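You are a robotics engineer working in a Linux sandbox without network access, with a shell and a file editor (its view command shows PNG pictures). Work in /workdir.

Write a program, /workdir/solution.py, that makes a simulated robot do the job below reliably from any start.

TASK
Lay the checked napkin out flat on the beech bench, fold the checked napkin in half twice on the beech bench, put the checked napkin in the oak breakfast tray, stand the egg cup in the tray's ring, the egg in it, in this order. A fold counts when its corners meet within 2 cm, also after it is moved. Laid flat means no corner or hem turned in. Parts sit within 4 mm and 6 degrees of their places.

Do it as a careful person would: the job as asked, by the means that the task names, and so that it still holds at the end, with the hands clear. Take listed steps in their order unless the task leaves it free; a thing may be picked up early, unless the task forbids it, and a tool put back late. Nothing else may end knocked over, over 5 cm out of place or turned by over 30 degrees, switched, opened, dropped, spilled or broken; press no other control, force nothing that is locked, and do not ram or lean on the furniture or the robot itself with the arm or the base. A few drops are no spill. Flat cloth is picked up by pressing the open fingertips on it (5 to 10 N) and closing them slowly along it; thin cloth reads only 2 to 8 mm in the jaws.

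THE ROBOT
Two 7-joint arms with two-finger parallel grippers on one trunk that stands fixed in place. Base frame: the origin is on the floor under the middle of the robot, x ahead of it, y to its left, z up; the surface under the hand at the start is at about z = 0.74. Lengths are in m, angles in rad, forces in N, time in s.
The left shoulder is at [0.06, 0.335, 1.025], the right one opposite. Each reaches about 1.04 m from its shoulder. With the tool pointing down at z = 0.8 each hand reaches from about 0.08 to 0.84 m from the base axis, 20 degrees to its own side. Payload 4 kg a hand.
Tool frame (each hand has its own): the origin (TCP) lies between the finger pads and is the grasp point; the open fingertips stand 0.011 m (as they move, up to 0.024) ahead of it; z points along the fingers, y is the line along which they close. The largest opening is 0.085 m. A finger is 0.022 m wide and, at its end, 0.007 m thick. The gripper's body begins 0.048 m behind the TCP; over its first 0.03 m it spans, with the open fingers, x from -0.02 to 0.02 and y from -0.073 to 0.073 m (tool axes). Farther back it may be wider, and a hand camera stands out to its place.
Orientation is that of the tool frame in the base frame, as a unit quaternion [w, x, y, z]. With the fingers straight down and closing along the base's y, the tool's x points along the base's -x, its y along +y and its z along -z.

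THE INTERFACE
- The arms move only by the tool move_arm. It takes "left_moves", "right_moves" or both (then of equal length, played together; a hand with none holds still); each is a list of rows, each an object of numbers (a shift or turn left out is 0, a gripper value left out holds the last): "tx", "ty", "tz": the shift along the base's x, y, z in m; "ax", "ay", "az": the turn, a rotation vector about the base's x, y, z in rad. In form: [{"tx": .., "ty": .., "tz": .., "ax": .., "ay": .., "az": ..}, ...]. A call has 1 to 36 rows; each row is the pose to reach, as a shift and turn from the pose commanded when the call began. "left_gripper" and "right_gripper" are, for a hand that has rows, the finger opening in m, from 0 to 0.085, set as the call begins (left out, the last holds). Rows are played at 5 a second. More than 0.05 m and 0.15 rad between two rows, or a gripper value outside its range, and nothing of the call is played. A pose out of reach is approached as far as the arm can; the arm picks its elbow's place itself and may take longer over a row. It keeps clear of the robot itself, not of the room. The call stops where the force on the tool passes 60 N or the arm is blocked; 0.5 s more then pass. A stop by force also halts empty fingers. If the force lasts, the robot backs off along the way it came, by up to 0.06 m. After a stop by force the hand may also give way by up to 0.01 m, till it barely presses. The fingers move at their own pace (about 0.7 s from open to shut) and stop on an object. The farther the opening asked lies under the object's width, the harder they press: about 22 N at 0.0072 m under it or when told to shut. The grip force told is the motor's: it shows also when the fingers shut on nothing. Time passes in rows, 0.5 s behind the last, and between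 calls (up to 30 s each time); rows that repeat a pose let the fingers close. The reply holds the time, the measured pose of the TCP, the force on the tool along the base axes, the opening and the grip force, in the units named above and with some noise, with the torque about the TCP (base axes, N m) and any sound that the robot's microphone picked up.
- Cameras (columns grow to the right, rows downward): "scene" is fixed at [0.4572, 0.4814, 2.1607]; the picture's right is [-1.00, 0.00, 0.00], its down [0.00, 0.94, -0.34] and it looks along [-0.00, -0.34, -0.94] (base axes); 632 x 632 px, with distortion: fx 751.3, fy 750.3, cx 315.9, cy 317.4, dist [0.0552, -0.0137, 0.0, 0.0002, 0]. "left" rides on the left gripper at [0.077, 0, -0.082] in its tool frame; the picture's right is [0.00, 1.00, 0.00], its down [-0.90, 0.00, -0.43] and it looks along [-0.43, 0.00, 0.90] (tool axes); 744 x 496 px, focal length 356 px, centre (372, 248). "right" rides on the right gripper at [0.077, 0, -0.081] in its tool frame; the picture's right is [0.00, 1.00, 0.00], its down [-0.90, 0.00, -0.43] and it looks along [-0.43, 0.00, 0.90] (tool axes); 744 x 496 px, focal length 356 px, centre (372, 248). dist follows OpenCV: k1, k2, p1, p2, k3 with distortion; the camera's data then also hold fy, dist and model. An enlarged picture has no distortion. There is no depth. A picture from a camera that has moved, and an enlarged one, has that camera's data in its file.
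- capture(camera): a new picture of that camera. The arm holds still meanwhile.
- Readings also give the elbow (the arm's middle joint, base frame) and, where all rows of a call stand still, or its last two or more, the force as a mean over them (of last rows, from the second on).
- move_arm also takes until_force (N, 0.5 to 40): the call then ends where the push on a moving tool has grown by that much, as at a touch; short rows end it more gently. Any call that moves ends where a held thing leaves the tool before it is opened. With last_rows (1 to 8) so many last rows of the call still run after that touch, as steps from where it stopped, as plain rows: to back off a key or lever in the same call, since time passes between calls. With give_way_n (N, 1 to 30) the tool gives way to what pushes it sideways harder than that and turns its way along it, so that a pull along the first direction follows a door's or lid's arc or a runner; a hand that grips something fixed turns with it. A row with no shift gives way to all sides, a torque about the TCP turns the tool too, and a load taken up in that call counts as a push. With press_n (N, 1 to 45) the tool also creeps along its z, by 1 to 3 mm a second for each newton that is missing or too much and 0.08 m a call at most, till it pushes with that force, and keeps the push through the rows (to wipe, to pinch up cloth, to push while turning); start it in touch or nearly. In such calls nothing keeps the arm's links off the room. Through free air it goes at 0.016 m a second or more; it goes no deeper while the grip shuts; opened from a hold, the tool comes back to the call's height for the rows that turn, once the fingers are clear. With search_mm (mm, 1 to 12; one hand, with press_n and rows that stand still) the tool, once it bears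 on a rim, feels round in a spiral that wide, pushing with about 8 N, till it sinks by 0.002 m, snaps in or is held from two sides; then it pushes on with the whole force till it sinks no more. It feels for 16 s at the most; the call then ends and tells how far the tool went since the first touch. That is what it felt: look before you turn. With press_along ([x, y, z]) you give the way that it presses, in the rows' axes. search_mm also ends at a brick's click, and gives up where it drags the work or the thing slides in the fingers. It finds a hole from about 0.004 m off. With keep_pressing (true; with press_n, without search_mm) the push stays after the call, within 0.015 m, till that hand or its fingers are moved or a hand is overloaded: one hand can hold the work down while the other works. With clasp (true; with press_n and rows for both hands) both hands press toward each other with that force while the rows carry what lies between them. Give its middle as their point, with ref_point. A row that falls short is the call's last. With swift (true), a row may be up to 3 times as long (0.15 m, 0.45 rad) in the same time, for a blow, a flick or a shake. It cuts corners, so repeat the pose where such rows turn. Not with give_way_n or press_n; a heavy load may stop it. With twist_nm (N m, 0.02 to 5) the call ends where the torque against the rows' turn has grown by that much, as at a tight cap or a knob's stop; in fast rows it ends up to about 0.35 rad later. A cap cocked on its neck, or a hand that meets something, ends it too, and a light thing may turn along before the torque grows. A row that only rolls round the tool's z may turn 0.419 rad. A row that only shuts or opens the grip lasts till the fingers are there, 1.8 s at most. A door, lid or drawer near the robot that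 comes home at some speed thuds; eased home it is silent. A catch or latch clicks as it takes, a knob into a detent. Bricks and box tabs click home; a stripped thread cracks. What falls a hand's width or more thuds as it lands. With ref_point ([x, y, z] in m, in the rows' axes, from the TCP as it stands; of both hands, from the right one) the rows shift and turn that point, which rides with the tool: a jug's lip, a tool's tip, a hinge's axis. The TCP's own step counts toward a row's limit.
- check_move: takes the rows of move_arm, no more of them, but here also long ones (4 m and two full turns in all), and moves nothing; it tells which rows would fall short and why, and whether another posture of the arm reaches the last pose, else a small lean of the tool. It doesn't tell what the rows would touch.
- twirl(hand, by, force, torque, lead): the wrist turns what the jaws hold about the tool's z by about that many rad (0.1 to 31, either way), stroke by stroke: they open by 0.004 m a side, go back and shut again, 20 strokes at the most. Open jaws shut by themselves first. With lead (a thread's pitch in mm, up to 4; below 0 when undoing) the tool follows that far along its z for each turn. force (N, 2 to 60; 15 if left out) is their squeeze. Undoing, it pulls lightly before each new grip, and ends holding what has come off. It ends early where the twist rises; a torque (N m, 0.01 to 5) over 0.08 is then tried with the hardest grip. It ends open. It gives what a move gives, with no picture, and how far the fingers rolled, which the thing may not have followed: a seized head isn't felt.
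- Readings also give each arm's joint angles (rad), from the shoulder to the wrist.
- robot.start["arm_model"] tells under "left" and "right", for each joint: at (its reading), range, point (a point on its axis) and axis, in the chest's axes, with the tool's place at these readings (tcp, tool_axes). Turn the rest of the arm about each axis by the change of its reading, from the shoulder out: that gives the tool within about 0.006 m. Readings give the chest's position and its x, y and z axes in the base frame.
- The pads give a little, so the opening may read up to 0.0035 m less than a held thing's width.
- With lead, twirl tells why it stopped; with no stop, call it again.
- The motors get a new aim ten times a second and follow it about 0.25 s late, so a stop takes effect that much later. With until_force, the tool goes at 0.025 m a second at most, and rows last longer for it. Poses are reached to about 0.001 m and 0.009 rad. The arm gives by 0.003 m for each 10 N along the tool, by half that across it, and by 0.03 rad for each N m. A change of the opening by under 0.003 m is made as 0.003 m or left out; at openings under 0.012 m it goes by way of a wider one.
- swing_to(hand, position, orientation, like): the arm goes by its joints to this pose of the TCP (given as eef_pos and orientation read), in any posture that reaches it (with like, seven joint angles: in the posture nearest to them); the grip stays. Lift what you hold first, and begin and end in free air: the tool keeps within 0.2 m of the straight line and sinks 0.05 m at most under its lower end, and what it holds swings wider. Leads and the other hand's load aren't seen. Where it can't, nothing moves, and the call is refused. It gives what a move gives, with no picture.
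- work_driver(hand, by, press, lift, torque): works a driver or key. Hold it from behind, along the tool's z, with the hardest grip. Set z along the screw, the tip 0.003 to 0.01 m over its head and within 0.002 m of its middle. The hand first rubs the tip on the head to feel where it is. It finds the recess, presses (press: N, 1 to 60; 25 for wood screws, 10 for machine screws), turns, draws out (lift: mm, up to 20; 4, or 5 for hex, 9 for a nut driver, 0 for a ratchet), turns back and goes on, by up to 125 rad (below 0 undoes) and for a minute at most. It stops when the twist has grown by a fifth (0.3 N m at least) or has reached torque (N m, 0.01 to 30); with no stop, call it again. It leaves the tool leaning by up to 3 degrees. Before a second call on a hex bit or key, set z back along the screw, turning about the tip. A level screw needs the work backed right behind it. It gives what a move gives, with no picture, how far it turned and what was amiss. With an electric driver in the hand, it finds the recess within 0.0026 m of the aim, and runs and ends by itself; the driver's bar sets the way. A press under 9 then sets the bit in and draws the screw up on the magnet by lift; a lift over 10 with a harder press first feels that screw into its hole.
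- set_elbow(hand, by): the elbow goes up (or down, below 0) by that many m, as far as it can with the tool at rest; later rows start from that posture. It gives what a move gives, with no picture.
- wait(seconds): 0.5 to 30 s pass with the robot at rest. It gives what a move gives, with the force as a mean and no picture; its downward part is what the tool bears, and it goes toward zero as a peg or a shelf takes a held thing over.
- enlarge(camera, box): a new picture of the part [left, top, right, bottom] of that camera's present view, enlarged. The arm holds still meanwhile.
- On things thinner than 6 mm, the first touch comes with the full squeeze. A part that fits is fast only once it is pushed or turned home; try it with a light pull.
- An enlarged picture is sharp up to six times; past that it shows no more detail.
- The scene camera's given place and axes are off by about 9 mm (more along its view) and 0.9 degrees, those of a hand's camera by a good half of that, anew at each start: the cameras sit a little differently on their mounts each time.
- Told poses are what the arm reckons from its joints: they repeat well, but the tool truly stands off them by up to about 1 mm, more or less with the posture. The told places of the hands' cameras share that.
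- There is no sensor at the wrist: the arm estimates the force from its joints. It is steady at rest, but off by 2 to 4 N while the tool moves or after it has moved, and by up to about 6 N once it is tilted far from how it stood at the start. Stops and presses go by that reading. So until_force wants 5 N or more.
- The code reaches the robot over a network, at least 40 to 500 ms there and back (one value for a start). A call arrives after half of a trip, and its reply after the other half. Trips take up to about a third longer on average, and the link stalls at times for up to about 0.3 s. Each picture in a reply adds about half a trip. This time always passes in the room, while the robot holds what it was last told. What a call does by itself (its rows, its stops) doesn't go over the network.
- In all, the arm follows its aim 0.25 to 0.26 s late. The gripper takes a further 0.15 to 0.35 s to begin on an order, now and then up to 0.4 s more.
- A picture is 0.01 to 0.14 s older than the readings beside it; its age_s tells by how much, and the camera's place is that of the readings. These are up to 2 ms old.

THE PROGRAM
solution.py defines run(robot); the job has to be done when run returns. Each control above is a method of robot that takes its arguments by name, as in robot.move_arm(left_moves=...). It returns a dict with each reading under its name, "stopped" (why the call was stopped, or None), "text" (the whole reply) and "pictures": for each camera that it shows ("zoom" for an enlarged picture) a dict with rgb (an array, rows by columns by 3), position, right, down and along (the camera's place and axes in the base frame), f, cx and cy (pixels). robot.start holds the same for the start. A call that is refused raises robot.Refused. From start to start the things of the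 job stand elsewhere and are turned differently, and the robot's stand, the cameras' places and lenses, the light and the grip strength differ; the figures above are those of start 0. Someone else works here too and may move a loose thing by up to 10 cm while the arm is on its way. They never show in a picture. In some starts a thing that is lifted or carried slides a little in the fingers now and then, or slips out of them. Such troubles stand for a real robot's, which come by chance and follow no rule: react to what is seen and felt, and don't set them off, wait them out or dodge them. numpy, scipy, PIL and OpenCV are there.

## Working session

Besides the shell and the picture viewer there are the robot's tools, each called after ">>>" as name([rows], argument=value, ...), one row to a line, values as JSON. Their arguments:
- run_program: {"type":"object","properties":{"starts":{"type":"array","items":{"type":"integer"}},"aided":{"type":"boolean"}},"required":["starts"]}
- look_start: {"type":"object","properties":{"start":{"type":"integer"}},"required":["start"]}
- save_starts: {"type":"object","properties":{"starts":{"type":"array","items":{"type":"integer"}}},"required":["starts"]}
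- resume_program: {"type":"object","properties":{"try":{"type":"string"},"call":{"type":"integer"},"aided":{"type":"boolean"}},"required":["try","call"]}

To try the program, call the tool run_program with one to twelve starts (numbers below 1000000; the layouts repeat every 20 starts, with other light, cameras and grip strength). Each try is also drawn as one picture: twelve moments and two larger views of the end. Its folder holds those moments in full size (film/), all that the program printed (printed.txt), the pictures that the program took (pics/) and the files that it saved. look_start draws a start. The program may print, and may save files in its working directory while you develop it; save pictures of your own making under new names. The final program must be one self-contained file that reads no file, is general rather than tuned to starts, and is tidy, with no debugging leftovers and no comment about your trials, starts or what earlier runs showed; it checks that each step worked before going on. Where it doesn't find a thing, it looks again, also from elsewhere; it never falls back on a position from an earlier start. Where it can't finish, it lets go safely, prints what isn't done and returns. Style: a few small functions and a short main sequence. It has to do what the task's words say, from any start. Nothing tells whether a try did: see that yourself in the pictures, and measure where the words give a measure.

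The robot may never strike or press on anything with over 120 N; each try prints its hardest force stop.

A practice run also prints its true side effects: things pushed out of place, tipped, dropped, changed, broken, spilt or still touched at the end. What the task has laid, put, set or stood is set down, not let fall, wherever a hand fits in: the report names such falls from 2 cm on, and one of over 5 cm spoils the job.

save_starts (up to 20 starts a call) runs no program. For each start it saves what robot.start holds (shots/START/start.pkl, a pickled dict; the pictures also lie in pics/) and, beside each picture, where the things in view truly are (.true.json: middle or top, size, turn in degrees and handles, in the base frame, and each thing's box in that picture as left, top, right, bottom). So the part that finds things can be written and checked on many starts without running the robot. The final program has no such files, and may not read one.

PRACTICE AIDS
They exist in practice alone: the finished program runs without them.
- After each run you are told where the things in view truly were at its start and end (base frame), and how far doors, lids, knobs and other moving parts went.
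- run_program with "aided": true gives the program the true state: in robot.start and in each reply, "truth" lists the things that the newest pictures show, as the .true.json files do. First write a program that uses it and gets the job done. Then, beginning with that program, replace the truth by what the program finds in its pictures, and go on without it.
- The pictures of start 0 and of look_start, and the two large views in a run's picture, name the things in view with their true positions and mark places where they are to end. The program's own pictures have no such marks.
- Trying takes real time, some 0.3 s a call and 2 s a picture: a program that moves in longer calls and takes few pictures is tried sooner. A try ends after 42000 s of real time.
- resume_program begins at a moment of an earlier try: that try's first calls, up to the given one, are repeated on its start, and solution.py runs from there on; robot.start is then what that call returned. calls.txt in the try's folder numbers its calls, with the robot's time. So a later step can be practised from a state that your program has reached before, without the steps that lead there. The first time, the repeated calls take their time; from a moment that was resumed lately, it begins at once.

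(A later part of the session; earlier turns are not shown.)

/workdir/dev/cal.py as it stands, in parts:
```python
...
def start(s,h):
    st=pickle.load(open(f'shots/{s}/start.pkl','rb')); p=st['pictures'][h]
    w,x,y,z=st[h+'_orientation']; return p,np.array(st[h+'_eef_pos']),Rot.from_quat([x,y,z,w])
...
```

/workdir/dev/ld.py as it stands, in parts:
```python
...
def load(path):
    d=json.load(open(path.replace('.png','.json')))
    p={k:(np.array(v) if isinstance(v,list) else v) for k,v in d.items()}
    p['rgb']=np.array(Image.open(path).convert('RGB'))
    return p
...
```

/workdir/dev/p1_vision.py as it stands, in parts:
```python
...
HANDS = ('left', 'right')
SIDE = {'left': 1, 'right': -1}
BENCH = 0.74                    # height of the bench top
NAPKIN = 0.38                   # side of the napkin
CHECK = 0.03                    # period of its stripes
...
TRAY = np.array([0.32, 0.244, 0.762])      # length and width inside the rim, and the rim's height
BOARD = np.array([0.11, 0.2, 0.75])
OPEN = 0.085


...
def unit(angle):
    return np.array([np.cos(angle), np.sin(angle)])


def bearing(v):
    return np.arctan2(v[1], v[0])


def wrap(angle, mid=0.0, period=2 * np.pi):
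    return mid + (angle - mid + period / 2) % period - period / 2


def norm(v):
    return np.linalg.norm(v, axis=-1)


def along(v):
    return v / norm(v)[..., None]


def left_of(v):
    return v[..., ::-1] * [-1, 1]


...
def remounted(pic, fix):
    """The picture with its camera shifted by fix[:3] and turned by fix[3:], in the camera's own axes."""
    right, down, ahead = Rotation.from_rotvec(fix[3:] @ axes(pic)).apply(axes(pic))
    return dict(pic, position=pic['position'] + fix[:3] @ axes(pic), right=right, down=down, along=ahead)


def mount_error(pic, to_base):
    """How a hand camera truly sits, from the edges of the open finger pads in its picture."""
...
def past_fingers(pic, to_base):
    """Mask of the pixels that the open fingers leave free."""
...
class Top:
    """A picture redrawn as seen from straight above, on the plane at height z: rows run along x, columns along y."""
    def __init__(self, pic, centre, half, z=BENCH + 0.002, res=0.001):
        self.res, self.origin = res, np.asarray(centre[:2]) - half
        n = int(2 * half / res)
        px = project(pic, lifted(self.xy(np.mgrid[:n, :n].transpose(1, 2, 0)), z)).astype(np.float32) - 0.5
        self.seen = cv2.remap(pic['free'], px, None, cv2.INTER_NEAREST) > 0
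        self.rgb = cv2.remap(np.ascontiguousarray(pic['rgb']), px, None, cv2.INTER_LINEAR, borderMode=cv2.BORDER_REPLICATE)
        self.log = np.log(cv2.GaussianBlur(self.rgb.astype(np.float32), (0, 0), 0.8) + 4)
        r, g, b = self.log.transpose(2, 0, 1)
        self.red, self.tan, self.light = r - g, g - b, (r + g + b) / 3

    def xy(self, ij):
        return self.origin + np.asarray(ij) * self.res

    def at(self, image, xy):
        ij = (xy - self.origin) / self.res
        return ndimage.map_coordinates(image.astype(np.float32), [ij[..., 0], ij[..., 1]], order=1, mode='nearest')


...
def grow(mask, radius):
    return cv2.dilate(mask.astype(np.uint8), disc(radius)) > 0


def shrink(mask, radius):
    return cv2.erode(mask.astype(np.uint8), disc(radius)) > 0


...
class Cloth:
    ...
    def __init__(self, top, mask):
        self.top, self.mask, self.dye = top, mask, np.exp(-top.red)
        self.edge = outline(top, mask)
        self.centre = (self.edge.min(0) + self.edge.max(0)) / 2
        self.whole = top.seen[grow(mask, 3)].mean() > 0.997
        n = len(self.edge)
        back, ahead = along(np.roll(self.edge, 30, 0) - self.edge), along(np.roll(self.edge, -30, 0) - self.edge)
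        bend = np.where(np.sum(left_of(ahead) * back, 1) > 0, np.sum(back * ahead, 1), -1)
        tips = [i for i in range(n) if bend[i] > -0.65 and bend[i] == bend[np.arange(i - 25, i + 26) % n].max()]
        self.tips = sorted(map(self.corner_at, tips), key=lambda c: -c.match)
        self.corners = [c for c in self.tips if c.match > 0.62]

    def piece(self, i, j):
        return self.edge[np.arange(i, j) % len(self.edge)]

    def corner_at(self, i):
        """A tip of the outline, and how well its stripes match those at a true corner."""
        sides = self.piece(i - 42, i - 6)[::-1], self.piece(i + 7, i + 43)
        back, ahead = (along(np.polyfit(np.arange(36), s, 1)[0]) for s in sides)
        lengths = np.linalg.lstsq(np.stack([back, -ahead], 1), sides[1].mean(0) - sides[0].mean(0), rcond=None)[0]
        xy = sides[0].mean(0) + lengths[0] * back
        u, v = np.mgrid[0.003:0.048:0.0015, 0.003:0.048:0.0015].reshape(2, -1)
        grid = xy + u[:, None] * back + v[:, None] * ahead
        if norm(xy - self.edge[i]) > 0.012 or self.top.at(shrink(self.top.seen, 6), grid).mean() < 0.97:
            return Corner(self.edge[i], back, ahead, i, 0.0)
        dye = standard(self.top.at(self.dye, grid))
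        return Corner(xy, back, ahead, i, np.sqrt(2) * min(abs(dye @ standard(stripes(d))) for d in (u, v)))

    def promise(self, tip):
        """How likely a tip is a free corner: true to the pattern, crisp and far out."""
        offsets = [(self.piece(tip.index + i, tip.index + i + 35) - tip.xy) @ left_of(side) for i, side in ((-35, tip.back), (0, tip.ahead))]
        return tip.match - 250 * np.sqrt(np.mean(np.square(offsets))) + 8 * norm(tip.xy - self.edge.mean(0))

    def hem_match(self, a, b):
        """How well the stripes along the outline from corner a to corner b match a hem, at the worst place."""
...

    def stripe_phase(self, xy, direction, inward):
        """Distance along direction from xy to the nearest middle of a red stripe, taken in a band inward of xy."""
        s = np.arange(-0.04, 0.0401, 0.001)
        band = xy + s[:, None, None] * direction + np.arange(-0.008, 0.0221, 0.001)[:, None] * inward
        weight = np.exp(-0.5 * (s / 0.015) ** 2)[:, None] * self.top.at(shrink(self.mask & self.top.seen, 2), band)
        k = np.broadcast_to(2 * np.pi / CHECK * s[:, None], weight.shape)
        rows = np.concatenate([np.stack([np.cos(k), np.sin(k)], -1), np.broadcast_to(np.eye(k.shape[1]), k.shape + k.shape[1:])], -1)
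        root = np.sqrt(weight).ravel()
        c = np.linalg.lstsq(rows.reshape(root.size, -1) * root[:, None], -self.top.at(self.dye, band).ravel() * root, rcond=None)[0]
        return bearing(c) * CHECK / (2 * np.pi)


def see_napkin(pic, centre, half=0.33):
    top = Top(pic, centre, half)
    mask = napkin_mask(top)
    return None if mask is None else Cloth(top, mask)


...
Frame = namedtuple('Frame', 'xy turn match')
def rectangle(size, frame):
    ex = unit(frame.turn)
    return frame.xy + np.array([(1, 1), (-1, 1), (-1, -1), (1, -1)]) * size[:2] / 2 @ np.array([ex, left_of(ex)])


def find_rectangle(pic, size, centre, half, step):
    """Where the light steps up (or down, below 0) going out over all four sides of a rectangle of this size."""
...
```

```bash
cd /workdir; python3 - <<'E'
s=open('dev/p1_vision.py').read()
s=s.replace("        self.rgb = cv2.remap(","        self.seen[[0, -1]] = self.seen[:, [0, -1]] = False\n        self.rgb = cv2.remap(")
s=s.replace("""        self.tips = sorted(map(self.corner_at, tips), key=lambda c: -c.match)
""","""        in_sight = shrink(top.seen, 10)
        self.tips = [self.corner_at(i) for i in tips if top.at(in_sight, self.piece(i - 30, i + 30)).all()]
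""")
s=s.replace("""        if norm(xy - self.edge[i]) > 0.012 or self.top.at(shrink(self.top.seen, 6), grid).mean() < 0.97:""","""        if norm(xy - self.edge[i]) > 0.012:""")
s=s.replace("""        self.whole = top.seen[grow(mask, 3)].mean() > 0.997
""","""        self.whole = top.seen[grow(mask, 3)].mean() > 0.999
        self.area = mask.sum() * top.res ** 2
""")
s=s.replace('''    def stripe_phase(self''','''    def four_tips(self):
        """The tips at the corners of the outline's rectangle, anticlockwise from the near left one; else None."""
        box = cv2.boxPoints(cv2.minAreaRect(self.edge.astype(np.float32)))
        box = sorted(box, key=lambda xy: wrap(bearing(xy - box.mean(0)), 1.5 * np.pi))
        tips = [self.tip_near(xy, 0.05) for xy in box]
        return tips if all(tips) else None

    def tip_near(self, xy, reach):
        return min((t for t in self.tips if norm(t.xy - xy) < reach), key=lambda t: norm(t.xy - xy), default=None)

    def stripe_phase(self''')
s=s.replace("OPEN = 0.085\n","OPEN = 0.085                    # widest opening of the jaws\nTIP = 0.024                     # how far the shut fingertips stand ahead of the TCP\n")
open('dev/p1_vision.py','w').write(s)
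E
cat > dev/p2_arms.py <<'E'


# ---------------------------------------------------------------- moving the arms

class Trouble(Exception):
    """A step did not go as planned."""


def pose(xy, height, heading=0.0, lean=(0, 0)):
    """Place of the shut fingertips over the bench, bearing of the camera's side, and the fingers' lean to x and y."""
    return np.array([xy[0], xy[1], BENCH + height, heading, *lean], float)


def raised(p, by):
    return p + [0, 0, by, 0, 0, 0]


def attitude(p):
    return Rotation.from_rotvec([p[5], -p[4], 0]) * Rotation.from_euler('xz', [np.pi, p[3]])


def behind(p, distance):
    return p[:3] - distance * attitude(p).apply([0, 0, 1])


def shoulder(hand):
    return np.array([0.06, SIDE[hand] * 0.335, 1.025])


def reaches(hand, p):
    return 0.235 < norm(behind(p, TIP + 0.31) - shoulder(hand)) < 0.71


def leaned(hand, p, way=None):
    """The pose, with the fingers leaning (only along way, if given) as far as the arm's reach needs."""
    way = along(p[:2] - shoulder(hand)[:2]) if way is None else way
    tries = (p + [0, 0, 0, 0, *(sign * lean * way)] for lean in np.arange(0, 1.1, 0.02) for sign in (1, -1))
    return next((q for q in tries if reaches(hand, q)), p)


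def easy(hand, xy, heading, period=2 * np.pi):
    """The heading, as the wrist takes it with the least twist."""
    return wrap(heading, bearing(xy - shoulder(hand)[:2]) - 0.3 * SIDE[hand], period)


def above(xy, height):
    """A pose from which the hand's camera looks down on xy; it keeps back from the wall shelf."""
    x = min(xy[0] - 0.065, 0.5)
    return pose((x, xy[1]), height, 0, (0.25 + (xy[0] - 0.065 - x) / (height + 0.15), 0))


def parked(hand):
    return pose((0.42, SIDE[hand] * 0.48), 0.28)


class Arms:
    """Both arms and their cameras, worked by poses."""

    def __init__(self, robot):
        self.robot, self.reply = robot, robot.start
        self.aim = {h: self.pose(h) for h in HANDS}
        self.grip = {h: OPEN for h in HANDS}
        self.mount = {h: mount_error(robot.start['pictures'][h], self.to_base(h)) for h in HANDS}

    def attitude(self, hand):
        return Rotation.from_quat(np.roll(self.reply[hand + '_orientation'], -1))

    def to_base(self, hand):
        return lambda points: self.attitude(hand).apply(points) + self.reply[hand + '_eef_pos']

    def pose(self, hand):
        down = self.attitude(hand).apply([0, 0, 1])
        p = np.r_[self.to_base(hand)([0, 0, TIP]), 0, np.arccos(np.clip(-down[2], -1, 1)) * unit(bearing(down))]
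        forearm = bearing(behind(p, TIP + 0.31) - self.reply[hand + '_elbow'])
        heading = -(attitude(p).inv() * self.attitude(hand)).as_rotvec()[2]
        p[3] = wrap(heading, forearm - SIDE[hand] * self.reply[hand + '_joint angles'][6])
        return p

    def opening(self, hand):
        return self.reply[hand + '_opening']

    def holds(self, hand):
        return self.grip[hand] < self.opening(hand) - 0.0007

    def row(self, hand, p):
        shift = behind(p, TIP) - behind(self.aim[hand], TIP)
        turn = (attitude(p) * attitude(self.aim[hand]).inv()).as_rotvec()
        return dict(zip(('tx', 'ty', 'tz', 'ax', 'ay', 'az'), np.r_[shift, turn].tolist()))

    def play(self, paths, grip=None, **mode):
        if grip is not None:
            self.grip.update({h: float(grip) for h in paths})
            mode.update({h + '_gripper': float(grip) for h in paths})
        for i in range(0, len(next(iter(paths.values()))), 36):
            self.reply = self.robot.move_arm(**{h + '_moves': [self.row(h, p) for p in path[i:i + 36]]
                                                for h, path in paths.items()}, **mode)
            goals = {h: path[i:i + 36][-1] for h, path in paths.items()}
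            short = any(norm(self.pose(h)[:3] - goals[h][:3]) > 0.008 for h in paths)
            feeling = 'press_n' in mode or 'until_force' in mode
            for h in paths:
                self.aim[h] = raised(self.pose(h), -0.0003 * mode.get('press_n', 0)) if short or feeling else goals[h]
            if 'until_force' not in mode and (self.reply['stopped'] or short and not feeling):
                self.aim.update({h: self.pose(h) for h in paths})
                raise Trouble(self.reply['stopped'] or 'a hand fell short of its place')

    def go(self, goals, grip=None, step=0.045, rest=0, **mode):
        """Move each hand named in goals in straight lines through its poses."""
        ways = {h: np.array([self.aim[h]] + [leaned(h, p) for p in np.atleast_2d(g)]) for h, g in goals.items()}
        legs = np.diff(list(ways.values()), axis=1)
        turning = abs(legs[..., 3]) + norm(legs[..., 4:])
        rows = np.maximum((norm(legs[..., :3]) + TIP * norm(legs[..., 4:])) / step, turning / 0.145).max(0)
        marks = np.r_[0, np.cumsum(np.maximum(1, np.ceil(rows)))]
        times = np.arange(1, marks[-1] + 1 + rest)
        self.play({h: np.stack([np.interp(times, marks, k) for k in way.T], 1) for h, way in ways.items()}, grip, **mode)

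    def still(self, hands, rows=1, grip=None, **mode):
        self.play({h: [self.aim[h]] * rows for h in hands}, grip, **mode)

    def lift(self, hands, by, grip=None, step=0.025):
        self.go({h: raised(self.aim[h], by) for h in hands}, grip, step)

    def travel(self, goals, grip=OPEN):
        """Go through free air: rise first, and come down only at the end."""
        def route(start, goal):
            level = max(min(start[2], goal[2]), BENCH + 0.1)
            return [raised(start, max(0, level - start[2])), raised(goal, max(0, level - goal[2])), goal]
        self.go({h: route(self.aim[h], p) for h, p in goals.items()}, grip)

    def swing(self, hand, p):
        """Go to a pose by the joints, into the usual posture."""
        like = [-0.15, 0.3, -0.5, 1.55, 0.15, 1.33, -SIDE[hand] * p[3] - 0.3]
        self.reply = self.robot.swing_to(hand=hand, position=behind(p, TIP).tolist(), like=list(map(float, like)),
                                         orientation=np.roll(attitude(p).as_quat(), 1).tolist())
        self.aim[hand] = self.pose(hand)

    def look(self, hand):
        pic = remounted(self.robot.capture(camera=hand)['pictures'][hand], self.mount[hand])
        return dict(pic, free=past_fingers(pic, self.to_base(hand)))

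    def look_at(self, xy, height, hand=None):
        """A picture of a place on the bench, with the other hand out of the way."""
        hand = hand or ('left' if xy[1] > 0.02 else 'right')
        goals = {h: above(xy, height) if h == hand else parked(h) for h in HANDS}
        self.travel(goals)
        return self.look(hand)
E
grep -n "swing" runs/006_start9/log.txt runs/005_start9/log.txt | head; sed -n 1,12p runs/006_start9/log.txt | cut -c1-330; python3 - <<'E'
import pickle
for s in range(20):
    d=pickle.load(open(f'/workdir/shots/{s}/start.pkl','rb'))
    print(s,d['left_eef_pos'],d['left_joint angles'],d['right_eef_pos'],d['right_joint angles'],d['left_opening'])
E
```

```text
runs/006_start9/log.txt:1:[1] swing t=12.3 real=22  l [0.5315, 0.1135, 0.9841] F[-0.1, 0.0, -0.2] o0.0853 g0.1 q7 2.475 | r [0.5463, -0.2755, 0.9498] F[1.2, -0.9, -0.5] o0.0853 g0.1 q7 1.438
runs/005_start9/log.txt:1:[1] swing t=12.2 real=26  l [0.5314, 0.1135, 0.9841] F[0.0, -0.3, -0.1] o0.0853 g0.1 q7 2.475 | r [0.5464, -0.2739, 0.9499] F[2.8, -1.1, 0.7] o0.0853 g0.1 q7 1.429
[1] swing t=12.3 real=22  l [0.5315, 0.1135, 0.9841] F[-0.1, 0.0, -0.2] o0.0853 g0.1 q7 2.475 | r [0.5463, -0.2755, 0.9498] F[1.2, -0.9, -0.5] o0.0853 g0.1 q7 1.438
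[2]  t=15.8 real=31  l [0.4503, 0.4492, 1.1] F[-1.2, 0.3, -0.9] o0.0853 g0.1 q7 1.834 | r [0.5469, -0.2761, 0.8803] F[1.1, -0.8, 0.2] o0.0452 g0.0 q7 1.421
[3]  t=17.2 real=35  l [0.4502, 0.4494, 1.0998] F[-1.2, 0.9, -0.9] o0.0853 g0.2 q7 1.836 | r [0.547, -0.276, 0.7682] F[0.7, 0.0, 1.1] o0.0452 g0.1 q7 1.377
[4] press t=18.6 real=44  l [0.4501, 0.4494, 1.0999] F[-1.2, 0.7, -0.9] o0.0853 g0.1 q7 1.836 | r [0.5473, -0.2759, 0.7629] F[-1.7, -2.0, 10.6] o0.046 g1.5 q7 1.374
[5] shut t=20.1 real=54  l [0.4501, 0.4494, 1.0998] F[-1.2, 0.6, -1.0] o0.0853 g0.1 q7 1.836 | r [0.5481, -0.2759, 0.7648] F[0.1, -0.8, 10.1] o0.0291 g1.9 q7 1.372
[6] shut t=21.5 real=64  l [0.4501, 0.4494, 1.0998] F[-1.3, 0.5, -1.1] o0.0853 g0.2 q7 1.836 | r [0.5479, -0.2761, 0.7654] F[-1.0, 0.0, 10.1] o0.0132 g1.4 q7 1.374
[7] shut t=27.1 real=117  l [0.4501, 0.4494, 1.0999] F[-1.4, 0.7, -1.0] o0.0853 g0.1 q7 1.836 | r [0.5484, -0.276, 0.7653] F[-0.1, -1.0, 9.3] o0.002 g10.4 q7 1.374
[8]  t=28.1 real=127  l [0.4507, 0.4491, 1.0997] F[-1.2, 0.8, -0.7] o0.0853 g0.0 q7 1.834 | r [0.5463, -0.2761, 0.8408] F[1.0, -1.1, -0.1] o0.002 g9.8 q7 1.398
[9] cap right t=None real=129  
[10] hang t=35.6 real=212  l [0.4501, 0.4499, 1.1001] F[-0.9, -0.1, 0.4] o0.0853 g0.1 q7 -0.942 | r [0.4829, 0.0401, 1.2578] F[0.1, 0.3, -0.3] o0.002 g10.2 q7 -2.203
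[11] lay t=40.6 real=275  l [0.45, 0.4499, 1.1002] F[-0.7, -0.2, 0.1] o0.0853 g0.1 q7 -0.942 | r [0.5734, -0.4592, 0.8289] F[1.4, -1.4, -0.5] o0.002 g10.3 q7 -1.096
[12]  t=44.1 real=320  l [0.5154, -0.019, 1.0812] F[-1.2, 0.9, -0.3] o0.0853 g0.0 q7 -1.943 | r [0.5735, -0.4593, 0.8288] F[1.4, -0.6, -0.7] o0.002 g10.0 q7 -1.096
0 [0.4434, 0.1228, 1.0519] [0.052, 0.379, -0.648, 1.45, 0.23, 1.388, 2.433] [0.488, -0.2391, 1.0596] [-0.483, 0.541, -1.162, 1.417, 0.494, 1.499, 2.482] 0.085
1 [0.4897, 0.2354, 1.0453] [-0.323, 0.438, -0.826, 1.449, 0.321, 1.395, 2.63] [0.4975, -0.2194, 1.012] [-0.393, 0.583, -1.072, 1.487, 0.517, 1.377, 2.431] 0.0852
2 [0.4384, 0.1375, 1.0715] [0.096, 0.319, -0.524, 1.438, 0.159, 1.426, 2.522] [0.463, -0.2834, 1.0474] [-0.726, 0.628, -1.452, 1.546, 0.623, 1.52, 2.407] 0.0853
3 [0.5155, 0.1719, 1.0121] [-0.031, 0.51, -0.595, 1.386, 0.284, 1.332, 2.569] [0.4867, -0.241, 0.9877] [-0.37, 0.494, -0.871, 1.595, 0.394, 1.236, 2.571] 0.0853
4 [0.4964, 0.2198, 0.9916] [-0.208, 0.473, -0.691, 1.541, 0.312, 1.241, 2.613] [0.5213, -0.153, 1.0037] [-0.012, 0.553, -0.639, 1.36, 0.328, 1.333, 2.51] 0.0853
5 [0.5182, 0.1643, 1.0162] [-0.005, 0.515, -0.583, 1.358, 0.283, 1.349, 2.564] [0.5042, -0.2023, 1.0272] [-0.291, 0.55, -0.955, 1.415, 0.447, 1.403, 2.475] 0.0853
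6 [0.4836, 0.2488, 1.0645] [-0.133, 0.328, -0.454, 1.438, 0.145, 1.407, 2.817] [0.4398, -0.1347, 1.08] [-0.003, 0.351, -0.693, 1.403, 0.223, 1.466, 2.459] 0.0853
7 [0.4769, 0.2606, 1.0522] [-0.414, 0.393, -0.845, 1.489, 0.293, 1.393, 2.697] [0.5189, -0.1628, 1.0051] [-0.059, 0.548, -0.684, 1.379, 0.347, 1.332, 2.51] 0.0851
8 [0.4453, 0.1142, 1.0672] [0.239, 0.346, -0.391, 1.396, 0.131, 1.426, 2.513] [0.4777, -0.2582, 1.0134] [-0.468, 0.464, -0.955, 1.576, 0.389, 1.306, 2.601] 0.0851
9 [0.5314, 0.1135, 0.9841] [0.126, 0.607, -0.541, 1.306, 0.309, 1.311, 2.475] [0.473, -0.4121, 1.0492] [0.597, 0.436, 1.197, 1.55, -0.408, 1.435, -2.517] 0.0853
10 [0.5139, 0.1758, 1.0089] [-0.098, 0.531, -0.7, 1.4, 0.342, 1.335, 2.527] [0.4957, -0.2229, 1.0367] [-0.428, 0.586, -1.152, 1.438, 0.534, 1.457, 2.424] 0.0852
11 [0.458, 0.0395, 0.9915] [0.417, 0.508, -0.342, 1.395, 0.171, 1.271, 2.372] [0.4834, -0.4264, 1.0011] [0.38, 0.422, 0.887, 1.616, -0.339, 1.267, -2.576] 0.0852
12 [0.5157, 0.1688, 1.0191] [0.051, 0.483, -0.463, 1.367, 0.213, 1.342, 2.627] [0.5082, -0.3681, 1.0376] [0.524, 0.44, 0.937, 1.482, -0.356, 1.396, -2.714] 0.0853
13 [0.4403, 0.133, 1.0709] [0.047, 0.344, -0.616, 1.426, 0.199, 1.435, 2.478] [0.5095, -0.3654, 1.023] [0.564, 0.478, 1.005, 1.511, -0.407, 1.375, -2.672] 0.0851
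14 [0.5075, 0.1943, 0.9855] [-0.089, 0.497, -0.595, 1.494, 0.288, 1.237, 2.597] [0.4617, -0.2865, 1.0835] [-0.724, 0.541, -1.389, 1.459, 0.531, 1.573, 2.508] 0.0851
15 [0.5137, 0.1762, 1.0148] [-0.091, 0.522, -0.688, 1.388, 0.33, 1.347, 2.538] [0.4838, -0.2474, 0.9931] [-0.457, 0.529, -1.009, 1.593, 0.463, 1.278, 2.515] 0.0853
16 [0.5151, 0.1731, 1.0337] [-0.08, 0.515, -0.691, 1.333, 0.321, 1.405, 2.543] [0.4898, -0.2358, 1.041] [-0.485, 0.579, -1.192, 1.457, 0.538, 1.464, 2.436] 0.0852
17 [0.5016, 0.2097, 1.0334] [-0.253, 0.494, -0.834, 1.419, 0.365, 1.388, 2.555] [0.4822, -0.2509, 1.0483] [-0.555, 0.576, -1.255, 1.471, 0.546, 1.487, 2.445] 0.0852
18 [0.4584, 0.0401, 1.0] [0.415, 0.499, -0.342, 1.381, 0.166, 1.29, 2.375] [0.5336, -0.3796, 1.0061] [0.478, 0.548, 0.969, 1.461, -0.454, 1.368, -2.627] 0.0851
19 [0.4923, 0.321, 0.9781] [-0.485, 0.459, -0.742, 1.627, 0.328, 1.185, 2.812] [0.4446, -0.1173, 1.0565] [0.098, 0.377, -0.597, 1.428, 0.211, 1.401, 2.443] 0.0851
```

```bash
cd /workdir; cat > dev/p3_napkin.py <<'E'


# ---------------------------------------------------------------- the bench

def locate(arms, name, size, step, guess, hand):
    """Find the tray or the board, looking from other places where the first picture doesn't show it well."""
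    seen = Frame(np.array(guess), 0.0, 0.0)
    for shift in ((0, 0), None, (0, 0.2), (0, -0.2), (0.2, 0), (0, 0.45), (0, -0.45)):
        xy = seen.xy if shift is None else np.add(guess, shift)
        seen = find_rectangle(arms.look_at(xy, 0.44, hand), size, xy, 0.42, step)
        if seen.match > 0.6:
            return seen
    raise Trouble(f'the {name} is not in sight')


class Site:
    """The tray, the board, and the free place between them where the napkin is spread."""

    def __init__(self, arms):
        self.tray = locate(arms, 'tray', TRAY, 0.07, (0.45, 0.36), 'left')
        self.board = locate(arms, 'egg board', BOARD, -0.05, (0.42, -0.26), 'right')
        tray, board = rectangle(TRAY, self.tray), rectangle(BOARD, self.board)
        self.y = (tray[:, 1].min() - RIM + board[:, 1].max()) / 2
        self.near = max(0.31, tray[:, 0].min() - 0.025)
        self.middle = np.array([self.near + NAPKIN / 2, self.y])
        self.past_board = board[:, 0].max()

    def room(self, xy):
        """The least distance from a point to the tray and the board."""
        return min(-cv2.pointPolygonTest(rectangle(size, frame).astype(np.float32), tuple(map(float, xy)), True)
                   for size, frame in ((TRAY + 2 * RIM, self.tray), (BOARD, self.board)))

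    def napkin_place(self):
        return self.tray.xy + 0.038 * unit(self.tray.turn)


# ---------------------------------------------------------------- handling cloth

# Ways of laying down what two hands hold: distance still to go, height, and lean of the fingers along the way.
TRIANGLE = [(0.34, 0.356, 0), (0.32, 0.296, 0), (0.05, 0.036, 0), (0, 0.012, 0)]
CURTAIN = [(0.45, 0.4, -0.75), (0.445, 0.37, -0.75), (0.36, 0.325, -0.6), (0.09, 0.065, -0.1), (0.02, 0.016, 0), (0, 0.005, 0)]
HALVES = [(0.27, 0.206, 0), (0.27, 0.176, 0), (0.18, 0.141, -0.1), (0.085, 0.086, -0.2), (0.005, 0.016, -0.4), (0, 0.006, -0.4)]


def survey(arms, site, guess, height=0.46):
    """The whole napkin, in one picture if it can be had."""
    cloth = None
    for xy in (guess, None, site.middle, site.middle + (0.15, -0.35), site.tray.xy):
        if xy is None and cloth is None:
            continue
        pic = arms.look_at(cloth.centre if xy is None else xy, height)
        wide = see_napkin(pic, site.middle, 0.7, 0.003)
        cloth = wide and see_napkin(pic, wide.centre, 0.36)
        if cloth and (cloth.whole or xy is None):
            return cloth
        height = 0.48
    if cloth is None:
        raise Trouble('the napkin is not in sight')
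    return cloth


def spot(hand, xy, heading, period=2 * np.pi):
    """A pose just over the cloth, with both fingertips equally high."""
    heading = easy(hand, xy, heading, period)
    return leaned(hand, pose(xy, 0.004, heading), unit(heading))


def can_pinch(site, hand, p):
    tips = p[:2] + np.outer([-0.027, 0.027], left_of(unit(p[3])))
    return reaches(hand, p) and norm(p[4:]) < 0.5 and min(map(site.room, tips)) > 0.018


def close_look(arms, spots):
    """Bring the open hands over their spots; gives the napkin as each of them sees it from there."""
    arms.travel({h: raised(spots[h], 0.11) if h in spots else arms.aim[h] for h in HANDS})
    views = {h: see_napkin(arms.look(h), p[:2], 0.13) for h, p in spots.items()}
    if not all(views.values()):
        raise Trouble('the napkin is not where it was')
    return views


def same_tip(view, tip):
    found = view.tip_near(tip.xy, 0.025)
    if found is None:
        raise Trouble('a corner is not where it was')
    return found


def pinch(arms, spots, opening):
    """Press the open fingertips on the cloth, shut them slowly and lift a little."""
    arms.go({h: [raised(p, 0.03), p] for h, p in spots.items()}, opening)
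    arms.still(spots, 4, press_n=9)
    for share in (2 / 3, 1 / 3, 0):
        arms.still(spots, 1, share * opening, press_n=9)
    arms.lift(spots, 0.03, 0.0, 0.015)
    if not all(map(arms.holds, spots)):
        raise Trouble('a pinch took no cloth')


def drape(arms, end, way, path, span=None):
    """Lift what both hands hold, turn it across `way`, and lay it down so that the held edge comes to `end`."""
    start = dict(arms.aim)
    line, middle = start['left'][:2] - start['right'][:2], (start['left'][:2] + start['right'][:2]) / 2
    turn = wrap(bearing(way) + np.pi / 2 - bearing(line), 0, np.pi)
    top = end - path[0][0] * way
    steps = [(middle + s * (top - middle), 0.03 + s ** 0.5 * (path[0][1] - 0.03), s * path[0][2], s) for s in (0.1, 0.4, 0.7)]
    steps += [(end - ahead * way, height, lean, 1) for ahead, height, lean in path]

    def poses(hand):
        for xy, height, lean, share in steps:
            out = SIDE[hand] * unit(bearing(line) + share * turn)
            half = (norm(line) + share * ((span or norm(line)) - norm(line))) / 2
            yield pose(xy + half * out, height, start[hand][3] + share * turn, lean * way - max(0, 0.3 - 3 * half) * out)
    arms.go({h: list(poses(h))[:4] for h in HANDS}, step=0.04, rest=3)
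    if not all(map(arms.holds, HANDS)):
        raise Trouble('the napkin slipped')
    arms.go({h: list(poses(h))[4:] for h in HANDS}, step=0.03)
    release(arms, HANDS)


def release(arms, hands):
    arms.still(hands, 1, 0.04)
    arms.lift(hands, 0.05)


def set_down(arms, site):
    """Bring whatever the hands still hold of the napkin down to the free place, and let go."""
    holding = [h for h in HANDS if arms.holds(h)]
    idle = [h for h in HANDS if h not in holding]
    if idle:
        arms.lift(idle, 0.05, OPEN)
        arms.travel({h: parked(h) for h in idle})
    if holding:
        shift = site.middle - np.mean([arms.aim[h][:2] for h in holding], 0)
        arms.go({h: [raised(arms.aim[h], 0.06), pose(arms.aim[h][:2] + shift, arms.aim[h][2] - BENCH + 0.06, arms.aim[h][3]),
                     pose(arms.aim[h][:2] + shift + (0.1, 0), 0.03, arms.aim[h][3])] for h in holding})
        release(arms, holding)


# ---------------------------------------------------------------- spreading the napkin

def corner_spot(tip):
    inward = along(tip.back + tip.ahead)
    return spot('right', tip.xy + 0.037 * inward, bearing(inward), np.pi), bearing(-inward)


def open_out(arms, site, cloth):
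    """Hang the napkin by a corner, draw it out on the bench, take it near its tail too, and lay it out as a triangle."""
    tips = [t for t in cloth.tips if can_pinch(site, 'right', corner_spot(t)[0])]
    if not tips:
        return fetch(arms, site, cloth)
    tip = max(tips, key=lambda t: cloth.promise(t) - 2 * norm(t.xy - site.middle))
    arms.travel({'left': parked('left')})
    p, outward = corner_spot(same_tip(close_look(arms, {'right': corner_spot(tip)[0]})['right'], tip))
    pinch(arms, {'right': p}, 0.045)
    heading = min((-np.pi / 2, np.pi / 2), key=lambda a: abs(wrap(a + np.pi / 2 - p[3] + outward)))
    x, y = site.past_board + 0.145, min(site.y + 0.115, 0.1)
    arms.go({'right': [raised(p, 0.16), pose((x, y), 0.5, heading, (0.4, 0.45))]}, rest=2)
    arms.go({'right': [pose((x, y - 0.06), 0.43, heading, (0.3, 0.35)), pose((x + 0.02, y - 0.5), 0.06, heading)]}, step=0.04)
    pinch(arms, {'left': tail_spot(arms, (x, y - 0.08))}, 0.05)
    span = norm(arms.aim['left'][:2] - arms.aim['right'][:2]) - 0.005
    drape(arms, np.array([site.near + 0.37, site.y - 0.115]), unit(0), TRIANGLE, span)


def tail_spot(arms, near):
    """A spot on the far edge of the drawn-out napkin, a hand's width from its tail."""
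    arms.travel({'left': pose(near, 0.3, 1.3)})
    view = see_napkin(arms.look('left'), near, 0.25)
    if view is None or not arms.holds('right'):
        raise Trouble('the napkin slipped')
    i = np.argmax(norm(view.edge - arms.aim['right'][:2])) - 105
    edge = view.piece(i - 20, i + 21)
    way = along(edge[-1] - edge[0])
    return spot('left', edge.mean(0) + 0.003 * left_of(way), bearing(way), np.pi)


def fetch(arms, site, cloth):
    """Draw the napkin by its body to the free place, where its corners can be had."""
    inside = cloth.top.xy(np.argwhere(shrink(cloth.mask, 15))[::200])
    options = [(h, spot(h, xy, 0, np.pi)) for h in HANDS for xy in inside]
    options = [(h, p) for h, p in options if can_pinch(site, h, p)]
    if not options:
        raise Trouble('the napkin is out of reach')
    hand, p = max(options, key=lambda o: site.room(o[1][:2]) - 2 * norm(o[1][:2] - cloth.centre) - norm(o[1][4:]))
    arms.travel({h: raised(p, 0.11) if h == hand else parked(h) for h in HANDS})
    arms.go({hand: p}, 0.06, until_force=8)
    pinch(arms, {hand: arms.aim[hand]}, 0.06)
    arms.lift([hand], 0.25, step=0.045)
    set_down(arms, site)


def hem_spots(a, b):
    """For each hand a corner of the hem from a to b, and the spot where its jaws shut across the hem there."""
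    ends = [(a, a.ahead, left_of(a.ahead)), (b, b.back, -left_of(b.back))]
    ends.sort(key=lambda end: -end[0].xy[1])
    return {h: (c, spot(h, c.xy + 0.02 * side + 0.005 * inward, bearing(side))) for h, (c, side, inward) in zip(HANDS, ends)}


def best_hem(site, cloth):
    hems = [(a, b) for a, b in cloth.hems() if all(can_pinch(site, h, p) for h, (_, p) in hem_spots(a, b).items())]
    return max(hems, key=lambda hem: min(hem[0].match, hem[1].match) + 0.3 * abs(along(hem[1].xy - hem[0].xy)[1]), default=None)


def hang_flat(arms, site, a, b):
    """Lift the napkin by two neighbouring corners and lay it down like a curtain."""
    ends = hem_spots(a, b)
    views = close_look(arms, {h: p for h, (_, p) in ends.items()})
    closer = {c.index: same_tip(views[h], c) for h, (c, _) in ends.items()}
    pinch(arms, {h: p for h, (_, p) in hem_spots(closer[a.index], closer[b.index]).items()}, 0.045)
    way = np.array([np.sign(b.xy[1] - a.xy[1]), 0])
    drape(arms, site.middle + (NAPKIN / 2 - 0.005) * way, way, CURTAIN, NAPKIN - 0.043)


def smoothing_strokes(site, cloth):
    """For a napkin that lies nearly flat: strokes that draw its two worst corners out to where they belong."""
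    tips = cloth.four_tips()
    if not tips or cloth.area < 0.88 * NAPKIN ** 2:
        return None
    a, b, c, d = max((tips, tips[2:] + tips[:2]), key=lambda t: t[2].match + t[3].match + 20 * norm(t[2].xy - t[3].xy))
    if min(c.match, d.match) < 0.62 or norm(c.xy - d.xy) < 0.96 * NAPKIN or min(a.match, b.match) < 0.0:
        return None
    way = along(d.xy - c.xy)
    strokes = {}
    for hand, (tip, mate, inward) in zip(HANDS, sorted([(a, d, -way), (b, c, way)], key=lambda t: -t[0].xy[1])):
        start = tip.xy + 0.014 * (inward - left_of(way))
        end = mate.xy + (NAPKIN - 0.011) * left_of(way) + 0.011 * inward
        strokes[hand] = [spot(hand, xy, bearing(way), np.pi) for xy in (start, end)]
        if norm(end - start) > 0.06 or min(site.room(start), site.room(end)) < 0.014:
            return None
    return strokes


def smooth(arms, strokes):
    arms.travel({h: raised(s[0], 0.03) for h, s in strokes.items()}, 0.0)
    arms.go({h: s[0] for h, s in strokes.items()})
    arms.still(strokes, 3, press_n=4)
    arms.go({h: arms.aim[h] + np.r_[(s[1] - s[0])[:2], 0, 0, 0, 0] for h, s in strokes.items()}, step=0.01, press_n=4)
    arms.lift(strokes, 0.05)


def lies_flat(cloth):
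    tips = cloth.four_tips()
    if not tips or min(t.match for t in tips) < 0.55:
        return False
    xy = np.array([t.xy for t in tips])
    return (abs(norm(xy - np.roll(xy, 1, 0)) / NAPKIN - 1).max() < 0.03 and abs(norm(xy[0] - xy[2]) - norm(xy[1] - xy[3])) < 0.014
            and min(cloth.hem_match(a, b) for a, b in zip(tips, tips[1:] + tips[:1])) > 0.3)


def spread(arms, site, guess):
    """Work on the napkin until it lies flat."""
    strokes_left = 2
    for _ in range(14):
        cloth = survey(arms, site, guess)
        if lies_flat(cloth):
            return cloth
        strokes, hem, guess = strokes_left and smoothing_strokes(site, cloth), best_hem(site, cloth), site.middle
        strokes_left = strokes_left - 1 if strokes else 2
        try:
            if strokes:
                smooth(arms, strokes)
            elif hem:
                hang_flat(arms, site, *hem)
            else:
                open_out(arms, site, cloth)
        except Trouble as trouble:
            print('spreading:', trouble)
            set_down(arms, site)
    raise Trouble('the napkin would not lie flat')


# ---------------------------------------------------------------- folding the napkin

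def pinch_middles(arms, cloth, edges, inset, opening):
    """Pinch two opposite edges on the line between the stripes that halves them, the jaws shutting along the edges."""
    plans = {}
    for hand, (a, b) in edges.items():
        way = along(b.xy - a.xy)
        middle = (a.xy + b.xy) / 2 + inset * left_of(way)
        red = cloth.stripe_phase(middle, way, left_of(way))
        plans[hand] = middle, way, red
    side = np.sign(plans['left'][2] - plans['right'][2])
    spots = {h: spot(h, middle, bearing(-left_of(way))) for h, (middle, way, _) in plans.items()}
    apart = max(0, 0.3 - 1.5 * norm(spots['left'][:2] - spots['right'][:2]))
    spots = {h: p - [0, 0, 0, 0, *(apart * unit(p[3]))] for h, p in spots.items()}
    for hand, view in close_look(arms, spots).items():
        middle, way, red = plans[hand]
        red += view.stripe_phase(middle + red * way, way, left_of(way))
        middle = middle + (red - SIDE[hand] * side * CHECK / 4) * way
        edge = view.edge[norm(view.edge - middle) < inset + 0.012]
        if not len(edge):
            raise Trouble('an edge is not where it was')
        spots[hand][:2] = middle + (inset + np.median((edge - middle) @ left_of(way))) * left_of(way)
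    pinch(arms, spots, opening)


def fold_once(arms, site, cloth):
    near_left, near_right, far_right, far_left = cloth.four_tips()
    pinch_middles(arms, cloth, {'left': (far_left, near_left), 'right': (near_right, far_right)}, 0.016, 0.05)
    end = np.array([site.napkin_place()[0] + NAPKIN / 4, site.y])
    drape(arms, end, unit(0), HALVES)
    return survey(arms, site, end - (NAPKIN / 4, 0), 0.28)


def fold_again(arms, site, cloth):
    near_left, near_right, far_right, far_left = cloth.four_tips()
    pinch_middles(arms, cloth, {'left': (far_right, far_left), 'right': (near_left, near_right)}, 0.016, 0.055)
    end = np.array([site.napkin_place()[0], min(site.y + 0.16, 0.19)])
    drape(arms, end, unit(np.pi / 2), HALVES)
    return survey(arms, site, end - (0, NAPKIN / 4), 0.22)
E
python3 - <<'E'
s=open('/workdir/dev/p1_vision.py').read()
s=s.replace("def see_napkin(pic, centre, half=0.33):\n    top = Top(pic, centre, half)","def see_napkin(pic, centre, half, res=0.001):\n    top = Top(pic, centre, half, res=res)")
s=s.replace("BOARD = np.array","RIM = 0.008                     # thickness of the tray's rim\nBOARD = np.array")
open('/workdir/dev/p1_vision.py','w').write(s)
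E
ls runs/016_start14/pics runs/015_start14/pics; tail -5 runs/016_start14/printed.txt; cat runs/016_start14/pics/*_right.json | tail -1
```

```text
runs/015_start14/pics:
051_right.json
051_right.png
060_left.json
060_left.png
061_right.json
061_right.png
065_left.json
065_left.png
067_left.json
067_left.png
072_right.json
072_right.png
084_right.json
084_right.png
085_left.json
085_left.png
089_left.json
089_left.png
091_left.json
091_left.png
097_left.json
097_left.png
106_left.json
106_left.png
108_scene.json
108_scene.png
110_left.json
110_left.png
116_left.json
116_left.png

runs/016_start14/pics:
051_right.json
051_right.png
057_scene.json
057_scene.png
066_left.json
066_left.png
067_right.json
067_right.png
071_left.json
071_left.png
073_left.json
073_left.png
077_left.json
077_left.png
080_left.json
080_left.png
082_left.json
082_left.png
086_left.json
086_left.png
090_left.json
090_left.png
093_left.json
093_left.png
097_left.json
097_left.png
103_right.json
103_right.png
114_right.json
114_right.png
115_left.json
115_left.png
118_left.json
118_left.png
121_left.json
121_left.png
124_left.json
124_left.png
127_left.json
127_left.png
129_left.json
129_left.png
132_left.json
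132_left.png
136_left.json
136_left.png
140_left.json
140_left.png
143_left.json
143_left.png
150_left.json
150_left.png
shal-p mean [402, -54, 742] [[4, -11, 2], [-33, 30, -1], [9, -8, 0], [19, -12, -1]] [0.0024, 0.0032]
backf mean [389, -53, 742] [[7, -11, 0], [-28, 31, -1], [6, -9, 0], [16, -11, -1]] [0.0024, 0.0035]
fast mean [382, -55, 742] [[9, -11, 2], [-29, 32, -1], [6, -9, 0], [15, -11, -1]] [0.0024, 0.0032]
shallow mean [390, -54, 742] [[8, -11, 1], [-30, 34, -1], [6, -9, 0], [17, -12, -1]] [0.0028, 0.0035]
fold2 [[393, -57, 743], [357, -11, 741], [391, -53, 742], [402, -57, 741]] 0.27 0.764
{"position": [0.6346, 0.0307, 1.2698], "right": [0.002, -1.0, 0.0065], "down": [-0.9817, -0.0007, 0.1905], "along": [-0.1905, -0.0068, -0.9817], "f": 355.8, "cx": 372.0, "cy": 248.0, "age_s": 0.034}{"position": [0.4774, -0.206, 0.8725], "right": [-0.9995, 0.0312, 0.0024], "down": [0.0292, 0.9022, 0.4302], "along": [0.0113, 0.4301, -0.9027], "f": 355.8, "cx": 372.0, "cy": 248.0, "age_s": 0.038}{"position": [0.576, 0.0299, 1.1003], "right": [0.0007, -1.0, 0.0035], "down": [-0.9038, 0.0009, 0.4279], "along": [-0.4279, -0.0035, -0.9038], "f": 355.8, "cx": 372.0, "cy": 248.0, "age_s": 0.025}{"position": [0.4413, 0.0277, 0.8876], "right": [-0.004, -1.0, 0.007], "down": [-0.9717, 0.0056, 0.2362], "along": [-0.2362, -0.0058, -0.9717], "f": 355.8, "cx": 372.0, "cy": 248.0, "age_s": 0.039}
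```

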